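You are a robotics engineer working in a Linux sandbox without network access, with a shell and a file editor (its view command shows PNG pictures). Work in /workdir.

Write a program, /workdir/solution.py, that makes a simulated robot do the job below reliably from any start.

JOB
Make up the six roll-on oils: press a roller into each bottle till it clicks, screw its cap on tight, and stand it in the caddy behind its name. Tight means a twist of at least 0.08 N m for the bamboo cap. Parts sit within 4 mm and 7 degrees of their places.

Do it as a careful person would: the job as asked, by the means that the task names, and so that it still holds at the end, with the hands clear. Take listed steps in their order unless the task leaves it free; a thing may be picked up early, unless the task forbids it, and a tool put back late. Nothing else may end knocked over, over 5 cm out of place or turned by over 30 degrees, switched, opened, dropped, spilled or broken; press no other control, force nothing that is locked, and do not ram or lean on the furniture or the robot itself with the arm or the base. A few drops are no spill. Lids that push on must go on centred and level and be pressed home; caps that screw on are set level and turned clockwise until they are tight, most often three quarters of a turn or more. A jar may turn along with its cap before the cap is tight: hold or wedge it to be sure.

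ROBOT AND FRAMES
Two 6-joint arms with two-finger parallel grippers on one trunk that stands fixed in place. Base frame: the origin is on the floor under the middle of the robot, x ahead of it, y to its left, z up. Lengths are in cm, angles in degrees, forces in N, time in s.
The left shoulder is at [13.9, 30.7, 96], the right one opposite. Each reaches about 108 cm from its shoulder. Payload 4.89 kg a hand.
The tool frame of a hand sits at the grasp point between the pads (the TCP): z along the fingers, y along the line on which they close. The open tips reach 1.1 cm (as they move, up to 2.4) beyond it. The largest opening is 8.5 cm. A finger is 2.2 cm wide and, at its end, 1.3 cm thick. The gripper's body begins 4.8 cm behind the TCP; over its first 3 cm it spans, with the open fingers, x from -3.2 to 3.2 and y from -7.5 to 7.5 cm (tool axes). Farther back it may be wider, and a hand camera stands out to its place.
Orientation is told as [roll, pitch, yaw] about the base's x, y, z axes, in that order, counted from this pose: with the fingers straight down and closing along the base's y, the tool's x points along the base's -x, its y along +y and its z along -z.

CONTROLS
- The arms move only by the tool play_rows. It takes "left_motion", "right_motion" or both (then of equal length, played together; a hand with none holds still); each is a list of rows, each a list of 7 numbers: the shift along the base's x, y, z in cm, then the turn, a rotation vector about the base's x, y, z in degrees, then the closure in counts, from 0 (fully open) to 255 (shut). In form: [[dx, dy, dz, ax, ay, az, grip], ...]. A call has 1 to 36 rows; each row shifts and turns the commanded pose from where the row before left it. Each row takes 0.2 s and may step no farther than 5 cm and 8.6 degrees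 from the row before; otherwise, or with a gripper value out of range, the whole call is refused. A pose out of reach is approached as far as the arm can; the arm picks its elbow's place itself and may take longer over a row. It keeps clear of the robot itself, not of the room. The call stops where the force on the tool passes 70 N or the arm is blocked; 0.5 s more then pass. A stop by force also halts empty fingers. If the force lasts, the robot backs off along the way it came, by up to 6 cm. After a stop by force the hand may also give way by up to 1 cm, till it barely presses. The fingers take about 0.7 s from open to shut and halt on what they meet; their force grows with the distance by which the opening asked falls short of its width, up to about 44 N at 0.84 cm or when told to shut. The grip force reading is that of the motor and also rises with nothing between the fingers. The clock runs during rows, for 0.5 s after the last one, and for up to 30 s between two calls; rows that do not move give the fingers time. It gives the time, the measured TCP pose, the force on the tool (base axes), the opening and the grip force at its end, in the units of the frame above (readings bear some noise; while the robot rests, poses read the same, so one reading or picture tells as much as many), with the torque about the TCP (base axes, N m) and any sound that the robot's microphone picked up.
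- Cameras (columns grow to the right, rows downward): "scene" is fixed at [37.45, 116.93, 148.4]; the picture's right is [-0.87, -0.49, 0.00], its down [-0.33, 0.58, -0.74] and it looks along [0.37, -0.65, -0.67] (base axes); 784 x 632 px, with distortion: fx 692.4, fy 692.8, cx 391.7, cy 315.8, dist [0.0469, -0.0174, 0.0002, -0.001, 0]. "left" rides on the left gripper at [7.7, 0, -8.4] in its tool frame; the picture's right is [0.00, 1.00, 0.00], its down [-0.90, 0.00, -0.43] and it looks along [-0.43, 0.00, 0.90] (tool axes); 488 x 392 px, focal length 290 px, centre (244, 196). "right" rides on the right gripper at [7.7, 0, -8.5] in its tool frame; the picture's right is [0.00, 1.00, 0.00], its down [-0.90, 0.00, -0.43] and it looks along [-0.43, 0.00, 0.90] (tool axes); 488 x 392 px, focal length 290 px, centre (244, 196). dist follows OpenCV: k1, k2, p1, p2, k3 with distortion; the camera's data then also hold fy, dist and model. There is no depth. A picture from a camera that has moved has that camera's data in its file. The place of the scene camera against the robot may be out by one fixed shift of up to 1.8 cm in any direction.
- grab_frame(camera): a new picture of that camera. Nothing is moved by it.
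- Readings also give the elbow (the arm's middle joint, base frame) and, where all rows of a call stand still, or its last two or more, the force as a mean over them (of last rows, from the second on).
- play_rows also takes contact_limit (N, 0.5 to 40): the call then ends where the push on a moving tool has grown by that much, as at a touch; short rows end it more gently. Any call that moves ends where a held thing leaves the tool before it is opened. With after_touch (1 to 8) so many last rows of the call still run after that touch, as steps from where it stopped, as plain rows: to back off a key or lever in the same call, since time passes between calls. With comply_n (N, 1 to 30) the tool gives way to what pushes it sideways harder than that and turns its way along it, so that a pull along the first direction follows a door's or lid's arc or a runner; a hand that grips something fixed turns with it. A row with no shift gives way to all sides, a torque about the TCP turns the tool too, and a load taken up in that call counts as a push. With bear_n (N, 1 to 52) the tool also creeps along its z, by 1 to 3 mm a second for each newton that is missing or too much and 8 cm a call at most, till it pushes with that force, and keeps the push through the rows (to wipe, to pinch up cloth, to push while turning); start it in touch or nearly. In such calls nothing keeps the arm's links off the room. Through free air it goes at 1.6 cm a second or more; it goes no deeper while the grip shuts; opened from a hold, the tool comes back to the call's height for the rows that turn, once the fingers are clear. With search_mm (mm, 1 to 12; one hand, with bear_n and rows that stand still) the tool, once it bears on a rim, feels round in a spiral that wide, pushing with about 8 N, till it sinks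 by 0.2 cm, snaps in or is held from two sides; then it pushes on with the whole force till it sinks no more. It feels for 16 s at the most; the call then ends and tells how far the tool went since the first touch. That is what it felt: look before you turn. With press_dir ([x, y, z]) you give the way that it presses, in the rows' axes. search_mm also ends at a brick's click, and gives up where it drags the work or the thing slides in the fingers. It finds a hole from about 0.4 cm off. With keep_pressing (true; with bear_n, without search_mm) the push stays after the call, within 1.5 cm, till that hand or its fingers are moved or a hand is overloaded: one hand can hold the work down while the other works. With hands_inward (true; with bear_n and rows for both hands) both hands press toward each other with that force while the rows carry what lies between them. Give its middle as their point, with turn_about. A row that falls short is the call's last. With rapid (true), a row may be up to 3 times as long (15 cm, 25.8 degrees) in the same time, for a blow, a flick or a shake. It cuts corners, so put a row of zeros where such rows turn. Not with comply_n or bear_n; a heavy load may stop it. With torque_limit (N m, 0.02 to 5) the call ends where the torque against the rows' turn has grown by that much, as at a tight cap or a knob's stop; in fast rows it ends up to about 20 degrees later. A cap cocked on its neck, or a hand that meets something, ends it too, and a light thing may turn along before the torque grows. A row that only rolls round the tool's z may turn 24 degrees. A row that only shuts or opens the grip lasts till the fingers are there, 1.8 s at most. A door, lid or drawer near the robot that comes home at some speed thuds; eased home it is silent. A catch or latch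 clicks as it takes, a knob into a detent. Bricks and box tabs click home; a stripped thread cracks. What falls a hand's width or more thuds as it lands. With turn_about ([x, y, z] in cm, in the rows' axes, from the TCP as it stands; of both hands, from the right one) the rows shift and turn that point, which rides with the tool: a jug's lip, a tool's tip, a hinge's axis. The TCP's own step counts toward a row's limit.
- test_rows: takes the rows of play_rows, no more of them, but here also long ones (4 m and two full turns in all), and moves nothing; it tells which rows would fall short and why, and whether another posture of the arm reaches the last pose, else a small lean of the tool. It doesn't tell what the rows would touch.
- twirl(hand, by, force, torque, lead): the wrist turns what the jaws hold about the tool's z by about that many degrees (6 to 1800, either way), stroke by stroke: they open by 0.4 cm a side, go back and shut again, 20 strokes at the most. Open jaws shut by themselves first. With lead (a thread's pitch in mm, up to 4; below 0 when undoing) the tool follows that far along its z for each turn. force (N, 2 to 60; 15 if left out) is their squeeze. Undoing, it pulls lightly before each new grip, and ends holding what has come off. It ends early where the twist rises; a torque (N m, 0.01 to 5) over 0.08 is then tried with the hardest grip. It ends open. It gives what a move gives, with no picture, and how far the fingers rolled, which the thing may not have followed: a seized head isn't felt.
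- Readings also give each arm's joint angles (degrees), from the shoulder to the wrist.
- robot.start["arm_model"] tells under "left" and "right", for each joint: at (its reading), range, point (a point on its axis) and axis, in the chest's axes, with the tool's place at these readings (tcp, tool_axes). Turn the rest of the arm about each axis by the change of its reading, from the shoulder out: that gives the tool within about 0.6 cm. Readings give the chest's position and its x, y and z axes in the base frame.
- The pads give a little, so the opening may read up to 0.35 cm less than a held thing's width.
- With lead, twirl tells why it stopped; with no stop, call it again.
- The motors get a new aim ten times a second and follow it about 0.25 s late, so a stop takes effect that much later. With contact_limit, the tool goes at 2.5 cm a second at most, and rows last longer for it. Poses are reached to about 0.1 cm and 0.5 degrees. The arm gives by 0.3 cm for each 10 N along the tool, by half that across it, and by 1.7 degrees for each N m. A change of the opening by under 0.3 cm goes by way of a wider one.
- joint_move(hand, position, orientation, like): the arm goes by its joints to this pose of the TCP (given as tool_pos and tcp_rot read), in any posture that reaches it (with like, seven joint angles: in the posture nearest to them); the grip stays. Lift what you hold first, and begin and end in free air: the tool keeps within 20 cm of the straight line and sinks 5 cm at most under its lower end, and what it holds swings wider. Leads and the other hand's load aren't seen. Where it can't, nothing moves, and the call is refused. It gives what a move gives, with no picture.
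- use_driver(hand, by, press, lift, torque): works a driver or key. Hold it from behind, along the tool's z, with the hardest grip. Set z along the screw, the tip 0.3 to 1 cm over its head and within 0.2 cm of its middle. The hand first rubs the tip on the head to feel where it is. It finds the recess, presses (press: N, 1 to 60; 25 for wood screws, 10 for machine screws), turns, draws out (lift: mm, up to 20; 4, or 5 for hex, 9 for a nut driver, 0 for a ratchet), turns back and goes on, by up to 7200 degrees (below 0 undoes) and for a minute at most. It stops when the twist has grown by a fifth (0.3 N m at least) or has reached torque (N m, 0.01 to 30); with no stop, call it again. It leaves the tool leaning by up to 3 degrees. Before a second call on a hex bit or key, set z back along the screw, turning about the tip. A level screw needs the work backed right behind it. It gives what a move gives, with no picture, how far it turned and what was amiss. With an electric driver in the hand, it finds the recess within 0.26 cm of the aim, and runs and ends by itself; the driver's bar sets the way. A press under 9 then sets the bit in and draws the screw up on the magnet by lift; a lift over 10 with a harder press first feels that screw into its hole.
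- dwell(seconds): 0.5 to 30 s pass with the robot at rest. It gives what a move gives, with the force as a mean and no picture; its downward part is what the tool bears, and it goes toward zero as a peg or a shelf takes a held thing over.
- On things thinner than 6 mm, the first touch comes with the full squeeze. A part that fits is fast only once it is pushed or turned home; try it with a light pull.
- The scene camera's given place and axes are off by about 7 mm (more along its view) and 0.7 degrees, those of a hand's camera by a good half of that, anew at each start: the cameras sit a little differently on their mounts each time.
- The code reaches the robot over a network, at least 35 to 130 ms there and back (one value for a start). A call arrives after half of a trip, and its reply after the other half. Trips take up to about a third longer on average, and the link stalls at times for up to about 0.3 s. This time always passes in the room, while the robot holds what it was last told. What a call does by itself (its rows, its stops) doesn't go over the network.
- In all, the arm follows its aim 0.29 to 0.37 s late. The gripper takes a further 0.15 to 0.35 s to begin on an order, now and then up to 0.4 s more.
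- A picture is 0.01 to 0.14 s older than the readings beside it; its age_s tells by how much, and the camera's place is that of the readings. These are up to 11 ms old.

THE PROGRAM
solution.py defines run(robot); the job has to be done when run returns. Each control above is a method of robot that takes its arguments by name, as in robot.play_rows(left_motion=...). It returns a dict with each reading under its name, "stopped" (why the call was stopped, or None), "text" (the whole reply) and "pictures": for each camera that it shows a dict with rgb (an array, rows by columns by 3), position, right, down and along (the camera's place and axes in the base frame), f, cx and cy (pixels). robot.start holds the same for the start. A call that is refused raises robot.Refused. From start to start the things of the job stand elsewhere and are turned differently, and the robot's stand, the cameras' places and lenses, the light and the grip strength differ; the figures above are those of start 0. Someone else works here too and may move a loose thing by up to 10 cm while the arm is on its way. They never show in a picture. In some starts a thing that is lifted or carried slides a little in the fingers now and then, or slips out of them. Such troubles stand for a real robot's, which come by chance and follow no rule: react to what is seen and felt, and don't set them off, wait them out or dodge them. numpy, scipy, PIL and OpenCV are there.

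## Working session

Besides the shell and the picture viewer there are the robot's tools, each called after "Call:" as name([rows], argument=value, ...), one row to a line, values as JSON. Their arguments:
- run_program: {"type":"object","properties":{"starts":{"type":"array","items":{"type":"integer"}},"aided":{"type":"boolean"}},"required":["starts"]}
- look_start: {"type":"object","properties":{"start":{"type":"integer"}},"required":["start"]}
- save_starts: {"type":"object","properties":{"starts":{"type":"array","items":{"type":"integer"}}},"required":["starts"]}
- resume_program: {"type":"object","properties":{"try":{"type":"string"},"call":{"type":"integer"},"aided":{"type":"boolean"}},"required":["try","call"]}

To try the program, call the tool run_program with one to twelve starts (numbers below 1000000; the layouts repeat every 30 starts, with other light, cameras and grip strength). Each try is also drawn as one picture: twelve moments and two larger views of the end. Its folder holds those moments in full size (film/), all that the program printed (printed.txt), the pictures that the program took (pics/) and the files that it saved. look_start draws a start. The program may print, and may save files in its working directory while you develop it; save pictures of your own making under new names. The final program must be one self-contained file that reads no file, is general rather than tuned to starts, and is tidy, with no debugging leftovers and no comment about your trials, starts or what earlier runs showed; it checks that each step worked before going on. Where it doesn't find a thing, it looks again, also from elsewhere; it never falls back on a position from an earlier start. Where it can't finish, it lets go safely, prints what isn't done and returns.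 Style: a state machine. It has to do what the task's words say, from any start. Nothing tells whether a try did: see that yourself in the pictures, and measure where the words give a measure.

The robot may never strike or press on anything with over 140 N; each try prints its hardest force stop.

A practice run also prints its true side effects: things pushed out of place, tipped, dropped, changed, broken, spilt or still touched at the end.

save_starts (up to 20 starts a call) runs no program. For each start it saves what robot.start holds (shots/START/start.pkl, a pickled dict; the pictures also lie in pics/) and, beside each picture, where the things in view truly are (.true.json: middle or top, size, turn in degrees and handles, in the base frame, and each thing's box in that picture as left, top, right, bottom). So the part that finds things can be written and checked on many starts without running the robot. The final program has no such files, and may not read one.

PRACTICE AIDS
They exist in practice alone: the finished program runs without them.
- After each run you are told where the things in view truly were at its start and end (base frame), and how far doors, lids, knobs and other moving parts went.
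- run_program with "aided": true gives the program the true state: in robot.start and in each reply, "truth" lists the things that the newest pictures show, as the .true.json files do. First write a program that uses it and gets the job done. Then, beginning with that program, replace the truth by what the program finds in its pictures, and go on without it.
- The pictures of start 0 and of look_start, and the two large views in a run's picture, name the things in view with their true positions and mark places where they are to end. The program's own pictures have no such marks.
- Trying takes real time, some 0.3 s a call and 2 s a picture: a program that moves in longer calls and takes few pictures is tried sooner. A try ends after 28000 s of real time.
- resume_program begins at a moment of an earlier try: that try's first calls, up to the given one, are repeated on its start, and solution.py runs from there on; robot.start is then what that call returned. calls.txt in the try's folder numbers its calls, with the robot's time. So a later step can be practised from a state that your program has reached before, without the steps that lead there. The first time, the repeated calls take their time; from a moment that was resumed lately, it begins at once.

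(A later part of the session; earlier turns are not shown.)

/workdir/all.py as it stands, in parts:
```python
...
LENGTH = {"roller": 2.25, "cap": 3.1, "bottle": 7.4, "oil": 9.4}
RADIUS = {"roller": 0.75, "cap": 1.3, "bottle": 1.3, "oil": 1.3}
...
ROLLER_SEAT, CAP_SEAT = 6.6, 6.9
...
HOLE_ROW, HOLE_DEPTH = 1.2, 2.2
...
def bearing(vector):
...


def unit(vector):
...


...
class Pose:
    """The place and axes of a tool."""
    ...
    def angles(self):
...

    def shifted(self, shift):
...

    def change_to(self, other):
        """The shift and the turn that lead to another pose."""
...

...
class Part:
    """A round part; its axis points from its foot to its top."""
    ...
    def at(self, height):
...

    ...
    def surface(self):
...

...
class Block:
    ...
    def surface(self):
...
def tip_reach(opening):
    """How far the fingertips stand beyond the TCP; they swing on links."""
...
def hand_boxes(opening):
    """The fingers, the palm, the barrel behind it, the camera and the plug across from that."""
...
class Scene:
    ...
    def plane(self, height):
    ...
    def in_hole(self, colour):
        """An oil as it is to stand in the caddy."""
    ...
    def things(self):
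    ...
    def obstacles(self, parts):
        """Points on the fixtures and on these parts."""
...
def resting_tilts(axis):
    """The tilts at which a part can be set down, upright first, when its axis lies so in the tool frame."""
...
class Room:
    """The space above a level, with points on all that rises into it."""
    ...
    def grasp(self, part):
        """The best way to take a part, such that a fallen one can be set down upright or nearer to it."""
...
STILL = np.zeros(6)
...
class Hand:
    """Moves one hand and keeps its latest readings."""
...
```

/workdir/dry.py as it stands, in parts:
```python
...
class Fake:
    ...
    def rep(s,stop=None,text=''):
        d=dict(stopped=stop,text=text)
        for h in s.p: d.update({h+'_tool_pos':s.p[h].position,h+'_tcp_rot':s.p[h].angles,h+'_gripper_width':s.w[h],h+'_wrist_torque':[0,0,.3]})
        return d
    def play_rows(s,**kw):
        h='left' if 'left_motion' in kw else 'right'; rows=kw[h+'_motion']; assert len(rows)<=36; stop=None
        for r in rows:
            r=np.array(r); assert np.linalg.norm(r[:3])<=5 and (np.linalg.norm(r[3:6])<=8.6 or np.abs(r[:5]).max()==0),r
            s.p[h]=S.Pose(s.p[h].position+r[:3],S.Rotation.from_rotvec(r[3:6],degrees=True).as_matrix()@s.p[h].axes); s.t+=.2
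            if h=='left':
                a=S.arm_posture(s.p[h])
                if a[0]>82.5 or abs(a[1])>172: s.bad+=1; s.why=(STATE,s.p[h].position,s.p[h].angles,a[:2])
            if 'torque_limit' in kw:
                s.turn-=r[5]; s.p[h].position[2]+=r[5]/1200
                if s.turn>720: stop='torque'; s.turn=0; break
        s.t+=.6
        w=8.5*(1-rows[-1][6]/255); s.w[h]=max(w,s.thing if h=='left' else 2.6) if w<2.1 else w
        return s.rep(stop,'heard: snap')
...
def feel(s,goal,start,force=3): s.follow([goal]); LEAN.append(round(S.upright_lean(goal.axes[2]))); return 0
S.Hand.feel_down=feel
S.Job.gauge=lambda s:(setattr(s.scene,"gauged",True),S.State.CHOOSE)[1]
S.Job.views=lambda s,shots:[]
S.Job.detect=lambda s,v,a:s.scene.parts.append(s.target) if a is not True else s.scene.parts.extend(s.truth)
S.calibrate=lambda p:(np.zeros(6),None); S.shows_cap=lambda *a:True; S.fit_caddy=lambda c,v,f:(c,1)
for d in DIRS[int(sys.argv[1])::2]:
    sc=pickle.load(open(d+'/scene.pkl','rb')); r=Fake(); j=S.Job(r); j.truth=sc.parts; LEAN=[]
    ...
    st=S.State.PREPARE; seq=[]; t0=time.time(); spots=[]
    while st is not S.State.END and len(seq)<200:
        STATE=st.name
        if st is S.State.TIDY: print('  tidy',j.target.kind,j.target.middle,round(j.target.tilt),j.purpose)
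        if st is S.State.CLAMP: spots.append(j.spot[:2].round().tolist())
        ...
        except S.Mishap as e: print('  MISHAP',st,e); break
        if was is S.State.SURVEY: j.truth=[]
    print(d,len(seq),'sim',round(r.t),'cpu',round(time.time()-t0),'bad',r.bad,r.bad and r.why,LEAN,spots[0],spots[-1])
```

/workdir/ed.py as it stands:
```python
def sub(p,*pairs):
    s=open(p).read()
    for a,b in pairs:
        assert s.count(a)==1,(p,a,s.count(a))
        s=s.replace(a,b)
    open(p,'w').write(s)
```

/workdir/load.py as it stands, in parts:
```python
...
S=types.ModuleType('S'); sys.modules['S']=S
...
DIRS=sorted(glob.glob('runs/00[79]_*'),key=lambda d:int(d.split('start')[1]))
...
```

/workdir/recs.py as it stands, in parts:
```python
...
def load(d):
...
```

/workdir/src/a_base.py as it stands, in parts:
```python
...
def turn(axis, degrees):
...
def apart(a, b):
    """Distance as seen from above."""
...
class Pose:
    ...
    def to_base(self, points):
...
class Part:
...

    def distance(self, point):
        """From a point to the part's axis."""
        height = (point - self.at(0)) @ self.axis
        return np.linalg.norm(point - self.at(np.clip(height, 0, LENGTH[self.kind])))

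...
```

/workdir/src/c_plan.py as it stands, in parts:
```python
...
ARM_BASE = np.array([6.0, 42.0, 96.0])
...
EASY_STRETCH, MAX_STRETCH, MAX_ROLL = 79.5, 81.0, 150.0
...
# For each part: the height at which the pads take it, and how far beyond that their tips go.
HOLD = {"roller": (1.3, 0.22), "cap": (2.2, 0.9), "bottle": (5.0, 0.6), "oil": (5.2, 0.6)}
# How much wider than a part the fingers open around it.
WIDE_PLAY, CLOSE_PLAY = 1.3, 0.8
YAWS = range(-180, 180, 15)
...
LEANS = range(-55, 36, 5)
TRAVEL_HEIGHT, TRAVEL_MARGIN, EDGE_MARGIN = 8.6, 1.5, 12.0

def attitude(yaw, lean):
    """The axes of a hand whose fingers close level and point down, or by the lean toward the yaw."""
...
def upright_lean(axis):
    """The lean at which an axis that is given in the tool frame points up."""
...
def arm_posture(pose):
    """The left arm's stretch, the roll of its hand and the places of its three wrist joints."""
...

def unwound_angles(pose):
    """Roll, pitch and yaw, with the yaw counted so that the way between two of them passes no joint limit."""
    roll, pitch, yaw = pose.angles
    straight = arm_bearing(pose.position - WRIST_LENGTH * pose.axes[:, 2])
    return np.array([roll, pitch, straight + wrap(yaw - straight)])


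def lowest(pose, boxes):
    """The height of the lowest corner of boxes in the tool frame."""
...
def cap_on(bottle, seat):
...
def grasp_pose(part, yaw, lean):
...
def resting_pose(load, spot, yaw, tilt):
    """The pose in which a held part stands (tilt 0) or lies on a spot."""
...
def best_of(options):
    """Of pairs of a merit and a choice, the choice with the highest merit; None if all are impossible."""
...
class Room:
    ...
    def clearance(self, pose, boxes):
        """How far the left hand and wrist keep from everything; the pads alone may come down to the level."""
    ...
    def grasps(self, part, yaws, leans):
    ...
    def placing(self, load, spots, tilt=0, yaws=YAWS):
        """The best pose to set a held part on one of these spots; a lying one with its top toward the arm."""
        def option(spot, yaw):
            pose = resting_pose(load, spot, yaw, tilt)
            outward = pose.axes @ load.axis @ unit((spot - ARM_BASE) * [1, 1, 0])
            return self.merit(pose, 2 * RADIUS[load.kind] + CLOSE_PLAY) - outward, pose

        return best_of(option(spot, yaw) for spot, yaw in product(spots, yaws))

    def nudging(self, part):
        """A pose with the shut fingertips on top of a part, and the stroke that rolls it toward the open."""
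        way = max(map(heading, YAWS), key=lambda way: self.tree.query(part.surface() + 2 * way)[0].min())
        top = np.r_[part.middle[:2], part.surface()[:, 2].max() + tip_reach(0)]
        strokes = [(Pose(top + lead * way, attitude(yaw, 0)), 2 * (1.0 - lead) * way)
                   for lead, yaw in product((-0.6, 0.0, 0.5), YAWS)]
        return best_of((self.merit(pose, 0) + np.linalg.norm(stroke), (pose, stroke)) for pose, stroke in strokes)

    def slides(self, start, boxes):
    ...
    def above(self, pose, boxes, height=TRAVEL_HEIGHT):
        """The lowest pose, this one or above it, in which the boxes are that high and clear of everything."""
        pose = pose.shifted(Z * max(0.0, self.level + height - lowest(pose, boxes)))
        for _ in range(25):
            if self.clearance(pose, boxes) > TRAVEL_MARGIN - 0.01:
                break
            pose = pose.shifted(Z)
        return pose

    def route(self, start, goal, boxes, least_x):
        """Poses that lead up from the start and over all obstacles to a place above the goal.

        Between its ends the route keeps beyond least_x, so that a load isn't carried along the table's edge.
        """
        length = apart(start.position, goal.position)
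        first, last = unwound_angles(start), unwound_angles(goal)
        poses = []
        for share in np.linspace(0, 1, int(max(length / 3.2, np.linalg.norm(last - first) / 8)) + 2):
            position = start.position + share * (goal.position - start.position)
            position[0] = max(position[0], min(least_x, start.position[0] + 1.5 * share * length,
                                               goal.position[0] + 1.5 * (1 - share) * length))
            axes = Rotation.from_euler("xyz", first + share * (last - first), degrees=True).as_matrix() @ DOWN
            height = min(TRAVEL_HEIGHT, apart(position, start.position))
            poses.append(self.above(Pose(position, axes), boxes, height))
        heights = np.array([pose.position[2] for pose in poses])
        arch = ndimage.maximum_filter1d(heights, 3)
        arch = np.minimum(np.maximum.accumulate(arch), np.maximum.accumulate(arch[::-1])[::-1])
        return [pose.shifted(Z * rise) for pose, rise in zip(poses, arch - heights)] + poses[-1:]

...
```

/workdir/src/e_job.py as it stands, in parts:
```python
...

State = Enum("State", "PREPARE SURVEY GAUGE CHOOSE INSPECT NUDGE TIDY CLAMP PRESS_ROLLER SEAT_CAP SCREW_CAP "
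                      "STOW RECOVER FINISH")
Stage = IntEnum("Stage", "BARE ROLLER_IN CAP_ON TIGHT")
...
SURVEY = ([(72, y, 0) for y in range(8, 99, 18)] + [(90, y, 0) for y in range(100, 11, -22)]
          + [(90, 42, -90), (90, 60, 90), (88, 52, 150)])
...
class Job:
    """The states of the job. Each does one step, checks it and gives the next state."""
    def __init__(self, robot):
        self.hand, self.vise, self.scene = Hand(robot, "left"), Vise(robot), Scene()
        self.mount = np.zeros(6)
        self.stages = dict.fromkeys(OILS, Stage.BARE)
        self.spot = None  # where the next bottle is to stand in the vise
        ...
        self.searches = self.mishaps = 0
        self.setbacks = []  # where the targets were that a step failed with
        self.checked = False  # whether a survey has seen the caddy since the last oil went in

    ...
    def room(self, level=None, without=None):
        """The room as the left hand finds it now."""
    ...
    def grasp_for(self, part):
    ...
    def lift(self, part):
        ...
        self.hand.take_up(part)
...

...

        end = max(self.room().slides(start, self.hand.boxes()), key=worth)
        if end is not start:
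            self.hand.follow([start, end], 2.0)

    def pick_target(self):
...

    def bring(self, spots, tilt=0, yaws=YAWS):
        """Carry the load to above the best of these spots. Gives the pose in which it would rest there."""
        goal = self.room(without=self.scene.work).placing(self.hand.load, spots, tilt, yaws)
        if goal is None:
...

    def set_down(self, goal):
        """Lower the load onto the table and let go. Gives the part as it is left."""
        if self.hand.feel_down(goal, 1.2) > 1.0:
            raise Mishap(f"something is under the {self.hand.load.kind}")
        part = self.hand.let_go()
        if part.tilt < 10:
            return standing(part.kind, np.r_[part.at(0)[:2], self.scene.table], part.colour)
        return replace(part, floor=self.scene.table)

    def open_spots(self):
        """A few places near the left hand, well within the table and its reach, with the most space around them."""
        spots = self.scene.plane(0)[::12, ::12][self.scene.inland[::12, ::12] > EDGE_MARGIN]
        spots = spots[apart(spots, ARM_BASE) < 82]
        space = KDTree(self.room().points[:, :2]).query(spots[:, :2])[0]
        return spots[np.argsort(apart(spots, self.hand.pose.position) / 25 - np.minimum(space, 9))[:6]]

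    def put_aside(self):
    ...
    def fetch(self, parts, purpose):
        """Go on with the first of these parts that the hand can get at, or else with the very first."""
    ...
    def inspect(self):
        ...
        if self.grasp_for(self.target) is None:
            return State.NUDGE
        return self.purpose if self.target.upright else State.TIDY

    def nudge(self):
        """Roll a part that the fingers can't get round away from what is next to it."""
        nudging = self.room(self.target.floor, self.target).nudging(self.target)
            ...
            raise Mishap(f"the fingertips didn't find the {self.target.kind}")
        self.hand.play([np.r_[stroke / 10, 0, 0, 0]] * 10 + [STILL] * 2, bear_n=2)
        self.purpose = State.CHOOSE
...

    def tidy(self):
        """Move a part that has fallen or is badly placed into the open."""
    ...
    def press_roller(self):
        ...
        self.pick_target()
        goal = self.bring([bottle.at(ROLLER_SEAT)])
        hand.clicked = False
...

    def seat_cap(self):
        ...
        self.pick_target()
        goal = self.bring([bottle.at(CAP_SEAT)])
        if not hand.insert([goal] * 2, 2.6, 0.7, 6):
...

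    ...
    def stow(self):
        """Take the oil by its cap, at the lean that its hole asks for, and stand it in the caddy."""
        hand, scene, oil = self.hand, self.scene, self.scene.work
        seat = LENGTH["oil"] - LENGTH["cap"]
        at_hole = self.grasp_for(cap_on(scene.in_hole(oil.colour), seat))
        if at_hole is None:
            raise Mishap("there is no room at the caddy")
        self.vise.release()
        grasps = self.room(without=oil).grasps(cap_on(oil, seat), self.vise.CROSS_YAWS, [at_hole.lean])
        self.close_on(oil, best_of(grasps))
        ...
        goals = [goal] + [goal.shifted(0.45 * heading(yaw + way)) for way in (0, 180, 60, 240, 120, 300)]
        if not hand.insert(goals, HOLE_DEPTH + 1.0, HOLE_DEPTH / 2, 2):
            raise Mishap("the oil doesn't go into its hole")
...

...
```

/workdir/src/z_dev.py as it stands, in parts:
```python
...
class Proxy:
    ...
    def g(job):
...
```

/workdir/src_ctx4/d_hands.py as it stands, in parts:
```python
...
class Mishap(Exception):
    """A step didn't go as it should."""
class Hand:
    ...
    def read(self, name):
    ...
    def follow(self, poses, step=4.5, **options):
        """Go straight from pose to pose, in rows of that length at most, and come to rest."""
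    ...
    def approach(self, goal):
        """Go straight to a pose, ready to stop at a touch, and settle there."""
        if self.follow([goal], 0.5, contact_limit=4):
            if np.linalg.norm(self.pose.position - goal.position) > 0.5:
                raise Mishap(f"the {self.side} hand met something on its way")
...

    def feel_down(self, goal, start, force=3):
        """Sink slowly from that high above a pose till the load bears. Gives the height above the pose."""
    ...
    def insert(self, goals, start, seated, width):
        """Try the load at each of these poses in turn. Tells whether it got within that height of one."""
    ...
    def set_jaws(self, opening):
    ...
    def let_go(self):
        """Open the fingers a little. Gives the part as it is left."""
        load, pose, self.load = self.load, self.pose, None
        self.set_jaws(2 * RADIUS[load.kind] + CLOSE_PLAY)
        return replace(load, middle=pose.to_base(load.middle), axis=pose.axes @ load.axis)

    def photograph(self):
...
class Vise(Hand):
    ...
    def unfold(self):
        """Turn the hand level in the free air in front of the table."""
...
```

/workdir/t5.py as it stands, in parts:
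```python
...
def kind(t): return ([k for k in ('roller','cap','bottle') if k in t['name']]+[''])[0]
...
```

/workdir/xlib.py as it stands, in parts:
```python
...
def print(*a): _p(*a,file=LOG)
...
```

```bash
cd /workdir && python - <<'E'
from ed import sub
sub('src/c_plan.py',
('"bottle": (5.0, 0.6)','"bottle": (4.0, 0.6)'),
('TRAVEL_HEIGHT, TRAVEL_MARGIN, EDGE_MARGIN = 8.6, 1.5, 12.0','''TRAVEL_HEIGHT, TRAVEL_MARGIN, EDGE_MARGIN = 8.6, 2.2, 12.0
# How far a bottle may have slid in the fingers and still be set down.
MAX_SLIDE = 2.1'''),
('''def unwound_angles(pose):''','''def within_reach(pose):
    """A pose, drawn toward the left arm as far as its reach needs."""
    excess = max(0.0, arm_posture(pose)[0] - MAX_STRETCH)
    return pose.shifted(1.1 * excess * unit((ARM_BASE - pose.position) * [1, 1, 0]))


def unwound_angles(pose):'''),
('''        pose = pose.shifted(Z * max(0.0, self.level + height - lowest(pose, boxes)))
        for _ in range(25):
            if self.clearance(pose, boxes) > TRAVEL_MARGIN - 0.01:
                break
            pose = pose.shifted(Z)
''','''        pose = within_reach(pose.shifted(Z * max(0.0, self.level + height - lowest(pose, boxes))))
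        for _ in range(25):
            if self.clearance(pose, boxes) > TRAVEL_MARGIN:
                break
            pose = within_reach(pose.shifted(Z))
'''),
('''        return [pose.shifted(Z * rise) for pose, rise in zip(poses, arch - heights)] + poses[-1:]''',
'''        return [within_reach(pose.shifted(Z * rise)) for pose, rise in zip(poses, arch - heights)] + poses[-1:]'''))
sub('src/d_hands.py',
('''        if self.follow([goal], 0.5, contact_limit=4):
''','''        if np.linalg.norm(self.pose.change_to(goal)[3:]) > 10:
            raise Mishap(f"the {self.side} hand didn't turn as far as it should")
        if self.follow([goal], 0.5, contact_limit=4):
'''))
sub('src/e_job.py',
('''        if end is not start:
            self.hand.follow([start, end], 2.0)
''','''        if end is not start and self.hand.follow([start, end], 0.5, contact_limit=3):
            raise Mishap(f"the {part.kind} drags")
'''),
('''        """Lower the load onto the table and let go. Gives the part as it is left."""
        if self.hand.feel_down(goal, 1.2) > 1.0:
            raise Mishap(f"something is under the {self.hand.load.kind}")
        part = self.hand.let_go()
''','''        """Lower the load onto the table and let go. Gives the part as it is left."""
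        if self.hand.feel_down(goal, MAX_SLIDE + 0.4) > MAX_SLIDE:
            self.setbacks.append(goal.position)
            raise Mishap(f"something is under the {self.hand.load.kind}")
        part = self.hand.let_go()
'''),
('''        """Take the oil by its cap, at the lean that its hole asks for, and stand it in the caddy."""
        hand, scene, oil = self.hand, self.scene, self.scene.work
        seat = LENGTH["oil"] - LENGTH["cap"]
        at_hole = self.grasp_for(cap_on(scene.in_hole(oil.colour), seat))
''','''        """Take the oil at the lean that its hole asks for, and stand it in the caddy."""
        hand, scene, oil = self.hand, self.scene, self.scene.work
        at_hole = self.grasp_for(scene.in_hole(oil.colour))
'''),
('''grasps(cap_on(oil, seat), self.vise''','''grasps(oil, self.vise'''),
('''        if not hand.insert(goals, HOLE_DEPTH + 1.0, HOLE_DEPTH / 2, 2):''','''        if not hand.insert(goals, HOLE_DEPTH + MAX_SLIDE, HOLE_DEPTH - 0.6, 2):'''),
)
E
sed -n 1,200p src/e_job.py | grep -n "open_spots" ; sed -i 's/while st is not S.State.END/while st is not S.State.FINISH/' dry.py; sed -i 's/if a\[0\]>82.5 or/if a[0]>81.4 or/' dry.py; (python dry.py 0 > /tmp/d0.txt 2>&1 &); python dry.py 1 > /tmp/d1.txt 2>&1; sleep 20; cat /tmp/d0.txt /tmp/d1.txt | cut -c1-330
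```

```text
109:    def open_spots(self):
118:        goal = self.bring(self.open_spots(), resting_tilts(self.hand.load.axis)[0])
198:        spot = self.open_spots()[0]
Traceback (most recent call last):
  File "/workdir/dry.py", line 49, in <module>
    try: was=st; st=getattr(j,st.name.lower())(); seq.append(st)
                    ~~~~~~~~~~~~~~~~~~~~~~~~~~^^
  File "all.py", line 1387, in screw_cap
    if hand.read("gripper_force") < LEAST_GRIP:
       ~~~~~~~~~^^^^^^^^^^^^^^^^^
  File "all.py", line 897, in read
    return self.reading[f"{self.side}_{name}"]
           ~~~~~~~~~~~~^^^^^^^^^^^^^^^^^^^^^^^
KeyError: 'left_gripper_force'
Traceback (most recent call last):
  File "/workdir/dry.py", line 49, in <module>
    try: was=st; st=getattr(j,st.name.lower())(); seq.append(st)
                    ~~~~~~~~~~~~~~~~~~~~~~~~~~^^
  File "all.py", line 1387, in screw_cap
    if hand.read("gripper_force") < LEAST_GRIP:
       ~~~~~~~~~^^^^^^^^^^^^^^^^^
  File "all.py", line 897, in read
    return self.reading[f"{self.side}_{name}"]
           ~~~~~~~~~~~~^^^^^^^^^^^^^^^^^^^^^^^
KeyError: 'left_gripper_force'
```

```bash
cd /workdir && python - <<'E'
from ed import sub
sub('src/e_job.py',('''        space = KDTree(self.room().points[:, :2]).query(spots[:, :2])[0]
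''','''        space = KDTree(np.vstack([self.room().points, *self.setbacks])[:, :2]).query(spots[:, :2])[0]
'''),
("# where the targets were that a step failed with","# the places at which a step has failed"))
sub('dry.py',("h+'_wrist_torque':[0,0,.3]","h+'_wrist_torque':[0,0,.3],h+'_gripper_force':30"),
("S.Hand.feel_down=feel","""S.Hand.feel_down=feel
_co=S.Job.close_on
def co(s,part,g):
    if g: CL.append(f"{part.kind[0]}{g.lean}/{s.room(part.floor,part).clearance(g.pose,S.hand_boxes(g.opening)):.1f}")
    _co(s,part,g)
S.Job.close_on=co"""),("LEAN=[]","LEAN=[]; CL=[]"),("LEAN,spots[0],spots[-1])","LEAN[3::4],[c for c in CL if float(c.split('/')[1])<1],spots[0],spots[-1])"),
("        if was is S.State.SURVEY","        if st is S.State.NUDGE: print('  nudge',j.target); break\n        if was is S.State.SURVEY"))
E
(python dry.py 0 > /tmp/d0.txt 2>&1 &); python dry.py 1 > /tmp/d1.txt 2>&1; sleep 30; cat /tmp/d0.txt /tmp/d1.txt | cut -c1-330
```

```text
runs/007_start2 84 sim 1060 cpu 26 bad 0 0 [0, 5, 15, 0, 0, 10] [] [64.0, 12.0] [64.0, 31.0]
runs/007_start4 84 sim 1060 cpu 20 bad 0 0 [0, 10, 0, 0, 0, 5] [] [64.0, 12.0] [64.0, 19.0]
runs/007_start6 69 sim 837 cpu 23 bad 0 0 [0, 0, 0, 0, 0] [] [64.0, 16.0] [64.0, 16.0]
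runs/009_start8 84 sim 1064 cpu 28 bad 0 0 [0, 5, 0, 0, 0, 0] ['r0/0.9'] [64.0, 12.0] [64.0, 16.0]
runs/009_start10 84 sim 1071 cpu 31 bad 0 0 [10, 0, 5, 5, 10, 5] [] [64.0, 13.0] [64.0, 13.0]
runs/009_start12 84 sim 1063 cpu 27 bad 0 0 [0, 0, 0, 0, 0, 0] [] [64.0, 13.0] [64.0, 24.0]
runs/009_start14 84 sim 1065 cpu 23 bad 0 0 [0, 0, 0, 0, 0, 0] [] [64.0, 18.0] [64.0, 24.0]
runs/009_start16 69 sim 834 cpu 26 bad 0 0 [0, 0, 0, 0, 0] [] [64.0, 26.0] [64.0, 26.0]
```

```bash
cd /workdir && sleep 45; cat /tmp/d0.txt | cut -c1-330; ps aux | grep dry.py | head -3
```

```text
runs/007_start1 84 sim 1060 cpu 27 bad 0 0 [5, 0, 5, 0, 0, 0] [] [64.0, 21.0] [64.0, 21.0]
runs/007_start3 84 sim 1048 cpu 22 bad 0 0 [0, 0, 0, 0, 0, 0] [] [64.0, 23.0] [64.0, 24.0]
runs/007_start5 69 sim 859 cpu 25 bad 0 0 [0, 0, 0, 0, 0] [] [64.0, 18.0] [64.0, 18.0]
runs/009_start7 84 sim 1077 cpu 32 bad 0 0 [15, 0, 0, 0, 0, 5] ['r0/0.8'] [63.0, 13.0] [63.0, 35.0]
  tidy roller [100.43  48.55  75.22] 0 State.TIDY
runs/009_start9 87 sim 1070 cpu 33 bad 0 0 [0, 0, 0, 0, 0, 0] [] [64.0, 22.0] [64.0, 24.0]
runs/009_start11 69 sim 836 cpu 25 bad 0 0 [10, 5, 5, 5, 5] [] [64.0, 24.0] [64.0, 24.0]
runs/009_start13 69 sim 852 cpu 23 bad 0 0 [5, 0, 0, 0, 0] ['r0/0.8'] [64.0, 13.0] [64.0, 24.0]
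  tidy roller [90.2  83.18 74.88] 135 State.CHOOSE
  tidy roller [83.   23.   74.73] 135 State.CHOOSE
  tidy roller [80.   17.   74.73] 90 State.CHOOSE
  tidy roller [83.   17.   74.73] 90 State.CHOOSE
  tidy roller [83.   17.   74.73] 90 State.CHOOSE
  tidy roller [83.   17.   74.73] 90 State.CHOOSE
  tidy roller [83.   17.   74.73] 90 State.CHOOSE
  tidy roller [83.   17.   74.73] 90 State.CHOOSE
  tidy roller [83.   17.   74.73] 90 State.CHOOSE
  tidy roller [83.   17.   74.73] 90 State.CHOOSE
  tidy roller [83.   17.   74.73] 90 State.CHOOSE
  tidy roller [83.   17.   74.73] 90 State.CHOOSE
  tidy roller [83.   17.   74.73] 90 State.CHOOSE
  tidy roller [83.   17.   74.73] 90 State.CHOOSE
  tidy roller [83.   17.   74.73] 90 State.CHOOSE
  tidy roller [83.   17.   74.73] 90 State.CHOOSE
  tidy roller [83.   17.   74.73] 90 State.CHOOSE
  tidy roller [83.   17.   74.73] 90 State.CHOOSE
  tidy roller [83.   17.   74.73] 90 State.CHOOSE
  tidy roller [83.   17.   74.73] 90 State.CHOOSE
  tidy roller [83.   17.   74.73] 90 State.CHOOSE
  tidy roller [83.   17.   74.73] 90 State.CHOOSE
  tidy roller [83.   17.   74.73] 90 State.CHOOSE
  tidy roller [83.   17.   74.73] 90 State.CHOOSE
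  tidy roller [83.   17.   74.73] 90 State.CHOOSE
  tidy roller [83.   17.   74.73] 90 State.CHOOSE
  tidy roller [83.   17.   74.73] 90 State.CHOOSE
  tidy roller [83.   17.   74.73] 90 State.CHOOSE
  tidy roller [83.   17.   74.73] 90 State.CHOOSE
  tidy roller [83.   17.   74.73] 90 State.CHOOSE
  tidy roller [83.   17.   74.73] 90 State.CHOOSE
  tidy roller [83.   17.   74.73] 90 State.CHOOSE
  tidy roller [83.   17.   74.73] 90 State.CHOOSE
  tidy roller [83.   17.   74.73] 90 State.CHOOSE
  tidy roller [83.   17.   74.73] 90 State.CHOOSE
  tidy roller [83.   17.   74.73] 90 State.CHOOSE
  tidy roller [83.   17.   74.73] 90 State.CHOOSE
  tidy roller [83.   17.   74.73] 90 State.CHOOSE
  tidy roller [83.   17.   74.73] 90 State.CHOOSE
  tidy roller [83.   17.   74.73] 90 State.CHOOSE
  tidy roller [83.   17.   74.73] 90 State.CHOOSE
  tidy roller [83.   17.   74.73] 90 State.CHOOSE
  tidy roller [83.   17.   74.73] 90 State.CHOOSE
  tidy roller [83.   17.   74.73] 90 State.CHOOSE
  tidy roller [83.   17.   74.73] 90 State.CHOOSE
  tidy roller [83.   17.   74.73] 90 State.CHOOSE
  tidy roller [83.   17.   74.73] 90 State.CHOOSE
  tidy roller [83.   17.   74.73] 90 State.CHOOSE
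  tidy roller [83.   17.   74.73] 90 State.CHOOSE
  tidy roller [83.   17.   74.73] 90 State.CHOOSE
  tidy roller [83.   17.   74.73] 90 State.CHOOSE
  tidy roller [83.   17.   74.73] 90 State.CHOOSE
  tidy roller [83.   17.   74.73] 90 State.CHOOSE
  tidy roller [83.   17.   74.73] 90 State.CHOOSE
  tidy roller [83.   17.   74.73] 90 State.CHOOSE
  tidy roller [83.   17.   74.73] 90 State.CHOOSE
  tidy roller [83.   17.   74.73] 90 State.CHOOSE
  tidy roller [83.   17.   74.73] 90 State.CHOOSE
  tidy roller [83.   17.   74.73] 90 State.CHOOSE
  tidy roller [83.   17.   74.73] 90 State.CHOOSE
  tidy roller [83.   17.   74.73] 90 State.CHOOSE
  tidy roller [83.   17.   74.73] 90 State.CHOOSE
  tidy roller [83.   17.   74.73] 90 State.CHOOSE
  tidy roller [83.   17.   74.73] 90 State.CHOOSE
  tidy roller [83.   17.   74.73] 90 State.CHOOSE
Traceback (most recent call last):
  File "/workdir/dry.py", line 58, in <module>
    print(d,len(seq),'sim',round(r.t),'cpu',round(time.time()-t0),'bad',r.bad,r.bad and r.why,LEAN[3::4],[c for c in CL if float(c.split('/')[1])<1],spots[0],spots[-1])
                                                                                                                                                     ~~~~~^^^
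IndexError: list index out of range
agent     5801  0.0  0.0   4320  2692 ?        S    13:23   0:00 grep dry.py
```

```bash
cd /workdir && grep -v '^  #' runs/016_start32/log.txt | grep -A14 "no longer" | cut -c1-420 | sed -E 's/mount.*stowed//; s/array//g' ; cat > /tmp/t.py <<'E'
from load import *
sc=pickle.load(open('runs/009_start15/scene.pkl','rb'))
room=S.Room(74.,sc.caddy.surface())
for kind in ('roller','cap','bottle','oil'):
  for xy in ((83,17),(75,25),(72,45),(72,70)):
    for out in (-1,1):
        ax=out*S.unit((np.r_[xy,0]-S.ARM_BASE)*[1,1,0])
        part=S.Part(kind,np.r_[xy,74+S.RADIUS[kind]],ax,floor=74.)
        g=room.grasp(part)
        ok=[(round(g.pose.angles[2]),g.lean) for m,g in room.grasps(part,(S.bearing(ax),S.bearing(-ax)),S.LEANS) if m>-np.inf and S.resting_tilts(part.axis@g.pose.axes)[0]==0]
        print(kind,xy,'top out' if out>0 else 'top in',g.lean,S.resting_tilts(part.axis@g.pose.axes),sorted(set(ok)))
E
PYTHONPATH=. python /tmp/t.py
```

```text
!! MISHAP press_roller Mishap('the roller is no longer in the fingers')
== recover call 420 blue ('roller', '', ([64.42, 51.77, 75.09]))
== survey call 424 None None
SCENE [2, 2, 2, 0] table 73.968 edge 59.5  ['red', 'yellow', 'green', 'purple'] fallen [Part(kind='roller', middle=([69.65, 51.1 , 74.72]), axis=([-0.78,  0.63,  0.  ]), colour='', floor=np.float64(73.96832192447006))] cpu 11.557
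== inspect call 453 None ('roller', '', ([69.65, 51.1 , 74.72]))
FOUND ('roller', '', ([69.68, 51.1 , 74.72]), 90, ('roller', 'err', ([-0.02, -0.  , -0.08]), 'tilt', 90)) cpu 2.36
== tidy call 459 None ('roller', '', ([69.68, 51.1 , 74.72]))
FEEL roller 0.078 xy [-0.09 -0.04] lean -55 click True
== inspect call 470 None ('bottle', 'blue', ([63.92, 30.98, 77.67]))
FOUND ('bottle', 'blue', ([63.9 , 31.03, 77.67]), 0, ('blue r', 'err', ([ 0.  ,  0.03, -0.03]), 'tilt', 0)) cpu 1.206
== clamp call 477 None ('bottle', 'blue', ([63.9 , 31.03, 77.67]))
FEEL bottle -0.03 xy [0.   0.06] lean 0 click True
WORK [64.02 31.01 77.67]
== inspect call 492 blue ('roller', '', ([73.94, 55.95, 75.09]))
FOUND ('roller', '', ([74.03, 56.05, 75.09]), 0, ('roller', 'err', ([ 0.03, -0.05, -0.01]), 'tilt', 0)) cpu 2.703Traceback (most recent call last):
  File "/tmp/t.py", line 1, in <module>
    from load import *
  File "/workdir/load.py", line 1, in <module>
    import numpy as np, recs, glob, os, pickle, time, mont, cv2
  File "/workdir/recs.py", line 1, in <module>
    import pickle,cv2,numpy as np,glob
ModuleNotFoundError: No module named 'cv2'
```

```bash
cd /workdir && cp /tmp/t.py an13.py && python an13.py
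```

```text
roller (83, 17) top in 35 [0, 90] [(-18, 35)]
roller (83, 17) top out 0 [-90, -135] []
roller (75, 25) top in 35 [0, 90] [(-14, 35)]
roller (75, 25) top out 0 [-90, -135] []
roller (72, 45) top in 35 [0, 90] [(3, 35)]
roller (72, 45) top out 0 [-90, -135] []
roller (72, 70) top in 35 [0, 90] [(23, 35)]
roller (72, 70) top out 0 [-90, -135] []
cap (83, 17) top in 35 [0, 90] [(-18, 35)]
cap (83, 17) top out 0 [-90, -135] []
cap (75, 25) top in 35 [0, 90] [(-14, 35)]
cap (75, 25) top out 0 [-90, -135] []
cap (72, 45) top in 35 [0, 90] [(3, 35)]
cap (72, 45) top out 0 [-90, -135] []
cap (72, 70) top in 35 [0, 90] [(23, 35)]
cap (72, 70) top out 0 [-90, -135] []
bottle (83, 17) top in 35 [0, 90] [(-18, 35)]
bottle (83, 17) top out 0 [-90, -135] []
bottle (75, 25) top in 35 [0, 90] [(-14, 35)]
bottle (75, 25) top out 0 [-90, -135] []
bottle (72, 45) top in 35 [0, 90] [(3, 35)]
bottle (72, 45) top out 0 [-90, -135] []
bottle (72, 70) top in 35 [0, 90] [(23, 35)]
bottle (72, 70) top out 0 [-90, -135] []
oil (83, 17) top in 35 [0, 90] [(-18, 35)]
oil (83, 17) top out 0 [-90, -135] []
oil (75, 25) top in 35 [0, 90] [(-14, 35)]
oil (75, 25) top out 0 [-90, -135] []
oil (72, 45) top in 35 [0, 90] [(3, 35)]
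oil (72, 45) top out 0 [-90, -135] []
oil (72, 70) top in 35 [0, 90] [(23, 35)]
oil (72, 70) top out 0 [-90, -135] []
```

```bash
cd /workdir && sed -e 's/for d in DIRS\[int(sys.argv\[1\])::2\]:/for d in ["runs\/009_start15"]:/' -e 's/len(seq)<200/len(seq)<20/' -e "s/round(j.target.tilt),j.purpose)/round(j.target.tilt),j.target.axis,j.grasp_for(j.target).lean,j.grasp_for(j.target).pose.angles,S.resting_tilts(j.target.axis@j.grasp_for(j.target).pose.axes),j.hand.pose.angles)/" dry.py > dry2.py; python dry2.py 0 2>&1 | head
```

```text
  tidy roller [90.2  83.18 74.88] 135 [ 0.69  0.16 -0.71] 10 [  0. -10.  13.] [-135] [  9.79   2.04 -75.61]
  tidy roller [83.   23.   74.73] 135 [-0.5   0.5  -0.71] 0 [  0.   0. -45.] [90, 135] [   0.      0.   -114.21]
  tidy roller [80.   17.   74.73] 90 [-0.  1.  0.] 0 [  0.   0. -90.] [90] [  0.     0.   101.14]
  tidy roller [83.   17.   74.73] 90 [-0.97  0.26  0.  ] 0 [  0.   0. -15.] [90] [  0.     0.   101.47]
  tidy roller [83.   17.   74.73] 90 [-0.97  0.26  0.  ] 0 [  0.   0. -15.] [90] [  0.     0.   101.47]
Traceback (most recent call last):
  File "/workdir/dry2.py", line 58, in <module>
    print(d,len(seq),'sim',round(r.t),'cpu',round(time.time()-t0),'bad',r.bad,r.bad and r.why,LEAN[3::4],[c for c in CL if float(c.split('/')[1])<1],spots[0],spots[-1])
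                                                                                                                                                     ~~~~~^^^
IndexError: list index out of range
```

```bash
cd /workdir && python - <<'E'
from ed import sub
sub('src/c_plan.py',
('''        """The best pose to set a held part on one of these spots; a lying one with its top toward the arm."""
        def option(spot, yaw):
            pose = resting_pose(load, spot, yaw, tilt)
            outward = pose.axes @ load.axis @ unit((spot - ARM_BASE) * [1, 1, 0])
            return self.merit(pose, 2 * RADIUS[load.kind] + CLOSE_PLAY) - outward, pose

        return best_of(option(spot, yaw) for spot, yaw in product(spots, yaws))
''','''        """The best pose to set a held part on one of these spots; a lying one so that it can be stood up next."""
        opening = 2 * RADIUS[load.kind] + CLOSE_PLAY

        def option(rank, yaw):
            pose = resting_pose(load, spots[rank], yaw, tilt)
            merit = self.merit(pose, opening) - rank / 40
            if tilt:
                laid = replace(load.carried_by(pose), floor=self.level)
                merit += self.merit(grasp_pose(laid, bearing(-laid.axis), LEANS[-1]), opening)
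            return merit, pose

        return best_of(option(rank, yaw) for rank, yaw in product(range(len(spots)), yaws))
'''))
sub('src/a_base.py',
('''    def distance(self, point):
        """From a point to the part's axis."""''','''    def carried_by(self, pose):
        """A part that is given in the tool frame, as it is in the base frame with the tool at this pose."""
        return replace(self, middle=pose.to_base(self.middle), axis=pose.axes @ self.axis)

    def distance(self, point):
        """From a point to the part's axis."""'''))
sub('src/d_hands.py',
('''        load, pose, self.load = self.load, self.pose, None
        self.set_jaws(2 * RADIUS[load.kind] + CLOSE_PLAY)
        return replace(load, middle=pose.to_base(load.middle), axis=pose.axes @ load.axis)
''','''        part, self.load = self.load.carried_by(self.pose), None
        self.set_jaws(2 * RADIUS[part.kind] + CLOSE_PLAY)
        return part
'''))
sub('src/e_job.py',
('''        """A few places near the left hand, well within the table and its reach, with the most space around them."""
        spots = self.scene.plane(0)[::12, ::12][self.scene.inland[::12, ::12] > EDGE_MARGIN]
''','''        """Places well within the table and the left hand's reach; those near it with space around them first."""
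        spots = self.scene.plane(0)[::12, ::12][self.scene.inland[::12, ::12] > EDGE_MARGIN]
'''),
('''        return spots[np.argsort(apart(spots, self.hand.pose.position) / 25 - np.minimum(space, 9))[:6]]
''','''        order = np.argsort(apart(spots, self.hand.pose.position) / 25 - np.minimum(space, 9))
        return spots[order[space[order] >= min(6.0, space.max())][:40]]
'''))
E
cat > dry3.py <<'E'
# random fallen parts in real scenes: how many tidy steps to upright?
src=open('dry.py').read(); exec(src[:src.index('for d in DIRS')])
rng=np.random.default_rng(int(sys.argv[1]))
import collections; C=collections.Counter()
for d in DIRS[int(sys.argv[1])::2]:
  for rep in range(5):
    sc=pickle.load(open(d+'/scene.pkl','rb')); r=Fake(); j=S.Job(r); LEAN=[]; CL=[]; STATE=''
    for k in ('table','edge','inland','card','caddy','board','parts'): setattr(j.scene,k,getattr(sc,k))
    j.scene.parts=[p for p in j.scene.parts if p.upright]; j.vise.unfold()
    old=j.scene.parts.pop(rng.integers(len(j.scene.parts)))
    kind='oil' if old.kind=='bottle' and rng.random()<.5 else old.kind
    tree=S.KDTree(j.scene.obstacles(j.scene.parts)[:,:2])
    while True:
        tilt=135 if kind=='roller' and rng.random()<.4 else 90
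        p=S.Part(kind,np.r_[old.middle[:2]+rng.normal(0,4,2),sc.table+(S.RADIUS[kind] if tilt==90 else .9)],S.turn(S.Z,rng.uniform(0,360))@S.turn(S.Y,tilt)@S.Z,old.colour,sc.table)
        if tree.query(p.surface()[:,:2])[0].min()>.3 and p.middle[0]>61: break
    j.scene.parts.append(p); n=0; t0=time.time(); p0=p; res='ok'
    try:
        while not p.upright and n<6:
            if j.grasp_for(p) is None: res='nudge' if j.room(p.floor,p).nudging(p) else 'UNREACHABLE'; break
            j.target=p; j.tidy(); p=j.scene.parts[-1]; n+=1
    except S.Mishap as e: res=str(e)
    C[res,n]+=1
    if res!='ok' or n>2 or r.bad: print(d,kind,tilt,p0.middle,p0.axis,res,n,r.bad and r.why,round(time.time()-t0),flush=True)
print(C)
E
(python dry3.py 0 > /tmp/d0.txt 2>&1 &); python dry3.py 1 > /tmp/d1.txt 2>&1; sleep 30; cat /tmp/d0.txt /tmp/d1.txt | cut -c1-330
```

```text
runs/007_start1 cap 90 [71.55 44.62 75.34] [-0.13 -0.99  0.  ] nudge 0 0 0
runs/007_start3 bottle 90 [70.29 47.63 75.27] [ 1.   -0.02  0.  ] nudge 0 0 0
runs/007_start3 roller 90 [81.18 95.71 74.72] [-0.77  0.64  0.  ] there is no room to set a roller down 0 0 0
runs/007_start3 roller 135 [73.61 52.36 74.87] [-0.26  0.66 -0.71] there is no room to set a roller down 1 0 2
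runs/007_start5 roller 90 [67.64 58.85 74.86] [-1.  0.  0.] nudge 0 0 0
runs/009_start7 oil 90 [78.95 41.27 75.22] [-0.86  0.51  0.  ] nudge 0 0 0
runs/009_start7 roller 90 [94.03 85.23 74.67] [ 0.65 -0.76  0.  ] UNREACHABLE 0 0 0
runs/009_start9 bottle 90 [69.36 56.83 75.39] [0.92 0.4  0.  ] nudge 0 0 0
runs/009_start13 oil 90 [76.83 60.34 75.33] [-0.4   0.92  0.  ] nudge 0 0 0
runs/009_start13 roller 135 [82.15 77.15 74.93] [-0.62 -0.33 -0.71] nudge 0 0 0
runs/009_start15 cap 90 [75.   31.87 75.28] [ 0.14 -0.99  0.  ] nudge 0 0 0
runs/009_start15 roller 90 [68.26 72.14 74.73] [ 0.7  -0.71  0.  ] nudge 0 0 0
Counter({('ok', 2): 18, ('ok', 1): 10, ('nudge', 0): 9, ('there is no room to set a roller down', 0): 1, ('there is no room to set a roller down', 1): 1, ('UNREACHABLE', 0): 1})
runs/007_start2 bottle 90 [70.28 64.75 75.36] [-0.33  0.94  0.  ] nudge 0 0 0
runs/007_start4 bottle 90 [72.36 38.99 75.17] [-0.97 -0.26  0.  ] nudge 0 0 0
runs/007_start4 roller 90 [78.8  55.89 74.62] [0.97 0.25 0.  ] nudge 0 0 0
runs/007_start6 roller 90 [72.57 65.62 74.74] [ 0.61 -0.79  0.  ] nudge 0 0 0
runs/007_start6 roller 90 [67.98 63.12 74.74] [-0.99  0.11  0.  ] nudge 0 0 0
runs/009_start8 cap 90 [73.27 38.5  75.23] [-0.73  0.68  0.  ] nudge 0 0 0
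runs/009_start10 roller 90 [91.95 87.78 74.91] [ 0.26 -0.97  0.  ] UNREACHABLE 0 0 0
runs/009_start14 roller 135 [90.86 83.56 74.94] [-0.45  0.55 -0.71] UNREACHABLE 0 0 0
runs/009_start14 roller 135 [66.58 59.45 74.94] [ 0.7   0.07 -0.71] ok 3 0 2
runs/009_start16 roller 135 [94.35 81.91 75.  ] [ 0.41 -0.57 -0.71] UNREACHABLE 0 0 0
runs/009_start16 bottle 90 [78.64 46.23 75.4 ] [-0.69  0.72  0.  ] nudge 0 0 0
runs/009_start16 oil 90 [75.16 60.46 75.4 ] [0.89 0.46 0.  ] nudge 0 0 0
Counter({('ok', 2): 20, ('ok', 1): 8, ('nudge', 0): 8, ('UNREACHABLE', 0): 3, ('ok', 3): 1})
```

```bash
cd /workdir && python - <<'E'
from ed import sub
sub('src/c_plan.py',
('''        """A pose with the shut fingertips on top of a part, and the stroke that rolls it toward the open."""
        way = max(map(heading, YAWS), key=lambda way: self.tree.query(part.surface() + 2 * way)[0].min())
        top = np.r_[part.middle[:2], part.surface()[:, 2].max() + tip_reach(0)]
        strokes = [(Pose(top + lead * way, attitude(yaw, 0)), 2 * (1.0 - lead) * way)
                   for lead, yaw in product((-0.6, 0.0, 0.5), YAWS)]
        return best_of((self.merit(pose, 0) + np.linalg.norm(stroke), (pose, stroke)) for pose, stroke in strokes)
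''','''        """A pose with the shut fingertips on top of a part, and a stroke that rolls it into the open and in reach."""
        def gain(way):
            space = self.tree.query(part.surface() + 2 * way)[0].min()
            return min(space, 3.5) - max(apart(part.middle + 2 * way, ARM_BASE), 84) / 2

        way, top = max(map(heading, YAWS), key=gain), np.r_[part.middle[:2], part.surface()[:, 2].max()]

        def option(lead, yaw, lean):
            axes = attitude(yaw, lean)
            pose = Pose(top + lead * way - tip_reach(0) * axes[:, 2], axes)
            return self.merit(pose, 0) - lead, (pose, 2 * (1 - lead) * way)

        return best_of(option(*choice) for choice in product((-0.6, 0.0, 0.5), YAWS, (0, 15, 30)))
'''))
sub('src/e_job.py',
('''"PREPARE SURVEY GAUGE CHOOSE INSPECT NUDGE TIDY CLAMP PRESS_ROLLER SEAT_CAP SCREW_CAP "
                      "STOW RECOVER FINISH")''','''"PREPARE SURVEY GAUGE CHOOSE INSPECT MAKE_ROOM NUDGE TIDY CLAMP PRESS_ROLLER SEAT_CAP "
                      "SCREW_CAP STOW RECOVER FINISH")'''),
('''    def bring(self, spots, tilt=0, yaws=YAWS):''','''    def bring(self, spots, tilt=0, yaws=YAWS, onto=None):'''),
('self.room(without=self.scene.work).placing(','self.room(without=onto).placing('),
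('self.bring([bottle.at(ROLLER_SEAT)])','self.bring([bottle.at(ROLLER_SEAT)], onto=bottle)'),
('self.bring([bottle.at(CAP_SEAT)])','self.bring([bottle.at(CAP_SEAT)], onto=bottle)'),
('''            return State.NUDGE
        return self.purpose if self.target.upright else State.TIDY

''','''            return State.MAKE_ROOM
        return self.purpose if self.target.upright else State.TIDY

    def make_room(self):
        """The fingers can't get round the target. Move a neighbour aside, if that can help."""
        part, scene = self.target, self.scene
        fixed = scene.obstacles([thing for thing in scene.things() if thing not in scene.parts])
        near = [other for other in scene.parts if other is not part and part.distance(other.middle) < 8]
        if Room(part.floor, fixed).grasp(part) and any(map(self.grasp_for, near)):
            return self.fetch(sorted(near, key=lambda other: part.distance(other.middle)), State.TIDY)
        return State.NUDGE

'''),
('''        """Roll a part that the fingers can't get round away from what is next to it."""''','''        """Roll the target a little way from what it lies against, or nearer to the arm."""'''),
('''[STILL] * 2, bear_n=2)''','''[STILL] * 2, bear_n=2, press_dir=[0, 0, -1])'''),
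)
sub('dry3.py',("""            if j.grasp_for(p) is None: res='nudge' if j.room(p.floor,p).nudging(p) else 'UNREACHABLE'; break
""","""            if j.grasp_for(p) is None:
                j.target=p; m+=1
                if m>10: res='ENDLESS'; break
                if j.make_room() is S.State.INSPECT: j.tidy(); res+='T'; continue
                nd=j.room(p.floor,p).nudging(p)
                if not nd: res='UNREACHABLE'; break
                p.middle=p.middle+nd[1]/2; res+='n'; continue
"""),("res='ok'\n","res='ok'; m=0\n"),("except S.Mishap as e: res=str(e)","except S.Mishap as e: res=str(e)+str((j.hand.load,j.hand.pose.angles,j.hand.load and S.resting_tilts(j.hand.load.axis),j.hand.load and S.upright_lean(j.hand.load.axis)))"))
E
(python dry3.py 0 > /tmp/d0.txt 2>&1 &); python dry3.py 1 > /tmp/d1.txt 2>&1; sleep 30; cat /tmp/d0.txt /tmp/d1.txt | cut -c1-330
```

```text
runs/007_start1 cap 90 [71.55 44.62 75.34] [-0.13 -0.99  0.  ] okTT 2 0 5
runs/007_start3 bottle 90 [70.29 47.63 75.27] [ 1.   -0.02  0.  ] there is no room to set a bottle down(Part(kind='bottle', middle=array([0.3 , 0.  , 1.75]), axis=array([-0.98,  0.  ,  0.17]), colour='blue', floor=-inf), array([ -0., -10.,  -1.]), [-90, -135], np.float64(99.99999999999999)) 0 0 2
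runs/007_start3 roller 90 [81.18 95.71 74.72] [-0.77  0.64  0.  ] there is no room to set a roller down(Part(kind='roller', middle=array([-0.01,  0.  ,  2.52]), axis=array([ 0.82, -0.  , -0.57]), colour='', floor=-inf), array([  0.  , -35.  , -39.99]), [0, 90], np.float64(-54.99999999999998)) 0 0 0
runs/007_start3 roller 135 [73.61 52.36 74.87] [-0.26  0.66 -0.71] there is no room to set a roller down(Part(kind='roller', middle=array([-0.01,  0.  ,  2.52]), axis=array([ 0.82,  0.  , -0.57]), colour='', floor=-inf), array([  0., -35.,  60.]), [0, 90], np.float64(-55.000000000000014)) 1 0 2
runs/007_start5 roller 90 [67.64 58.85 74.86] [-1.  0.  0.] there is no room to set a roller down(Part(kind='roller', middle=array([-0.01,  0.  ,  2.52]), axis=array([ 0.82, -0.  , -0.57]), colour='', floor=-inf), array([ -0., -35.,   0.]), [0, 90], np.float64(-55.00000000000002)) 1 0 2
runs/009_start7 oil 90 [78.95 41.27 75.22] [-0.86  0.51  0.  ] okT 2 0 3
runs/009_start7 roller 90 [89.87 82.83 74.67] [ 0.65 -0.76  0.  ] oknnn 2 0 3
runs/009_start9 bottle 90 [69.36 56.83 75.39] [0.92 0.4  0.  ] there is no room to set a bottle down(Part(kind='bottle', middle=array([ 0.3, -0. ,  1.8]), axis=array([-1.,  0., -0.]), colour='blue', floor=-inf), array([ 0.  ,  0.  , 23.79]), [-90, -135], np.float64(90.0)) 0 0 2
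runs/009_start13 oil 90 [76.83 60.34 75.33] [-0.4   0.92  0.  ] okT 2 0 4
runs/009_start13 roller 135 [82.95 75.77 74.93] [-0.62 -0.33 -0.71] okn 2 0 3
runs/009_start15 cap 90 [75.   31.87 75.28] [ 0.14 -0.99  0.  ] okT 1 0 2
runs/009_start15 roller 90 [66.72 72.56 74.73] [ 0.7  -0.71  0.  ] okn 2 0 2
Counter({('ok', 2): 18, ('ok', 1): 10, ('okT', 2): 2, ('okn', 2): 2, ('okTT', 2): 1, ("there is no room to set a bottle down(Part(kind='bottle', middle=array([0.3 , 0.  , 1.75]), axis=array([-0.98,  0.  ,  0.17]), colour='blue', floor=-inf), array([ -0., -10.,  -1.]), [-90, -135], np.float64(99.99999999999999))", 0): 1, ("there 
runs/007_start2 bottle 90 [70.28 64.75 75.36] [-0.33  0.94  0.  ] there is no room to set a bottle down(Part(kind='bottle', middle=array([-0.25,  0.  ,  1.98]), axis=array([ 0.82, -0.  , -0.57]), colour='blue', floor=-inf), array([ -0.  , -35.  , -70.85]), [0, 90], np.float64(-54.99999999999999)) 0 0 2
runs/007_start4 bottle 90 [72.36 38.99 75.17] [-0.97 -0.26  0.  ] okT 1 0 2
runs/007_start4 roller 90 [78.8  55.89 74.62] [0.97 0.25 0.  ] okTT 2 0 4
runs/007_start6 roller 90 [72.57 65.62 74.74] [ 0.61 -0.79  0.  ] okT 2 0 2
runs/007_start6 roller 90 [67.98 63.12 74.74] [-0.99  0.11  0.  ] okT 1 0 1
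runs/009_start8 cap 90 [73.27 38.5  75.23] [-0.73  0.68  0.  ] okT 2 0 3
runs/009_start10 roller 90 [87.8  85.38 74.91] [ 0.26 -0.97  0.  ] oknnn 2 0 4
runs/009_start14 roller 135 [89.48 82.76 74.94] [-0.45  0.55 -0.71] okn 2 0 2
runs/009_start14 roller 135 [66.58 59.45 74.94] [ 0.7   0.07 -0.71] ok 3 0 3
runs/009_start16 roller 135 [90.19 79.51 75.  ] [ 0.41 -0.57 -0.71] oknnn 3 0 3
runs/009_start16 bottle 90 [78.64 46.23 75.4 ] [-0.69  0.72  0.  ] okT 2 0 2
runs/009_start16 oil 90 [75.16 60.46 75.4 ] [0.89 0.46 0.  ] okTT 2 0 3
Counter({('ok', 2): 20, ('ok', 1): 8, ('okT', 2): 3, ('okT', 1): 2, ('okTT', 2): 2, ("there is no room to set a bottle down(Part(kind='bottle', middle=array([-0.25,  0.  ,  1.98]), axis=array([ 0.82, -0.  , -0.57]), colour='blue', floor=-inf), array([ -0.  , -35.  , -70.85]), [0, 90], np.float64(-54.99999999999999))", 0): 1, ('o
```

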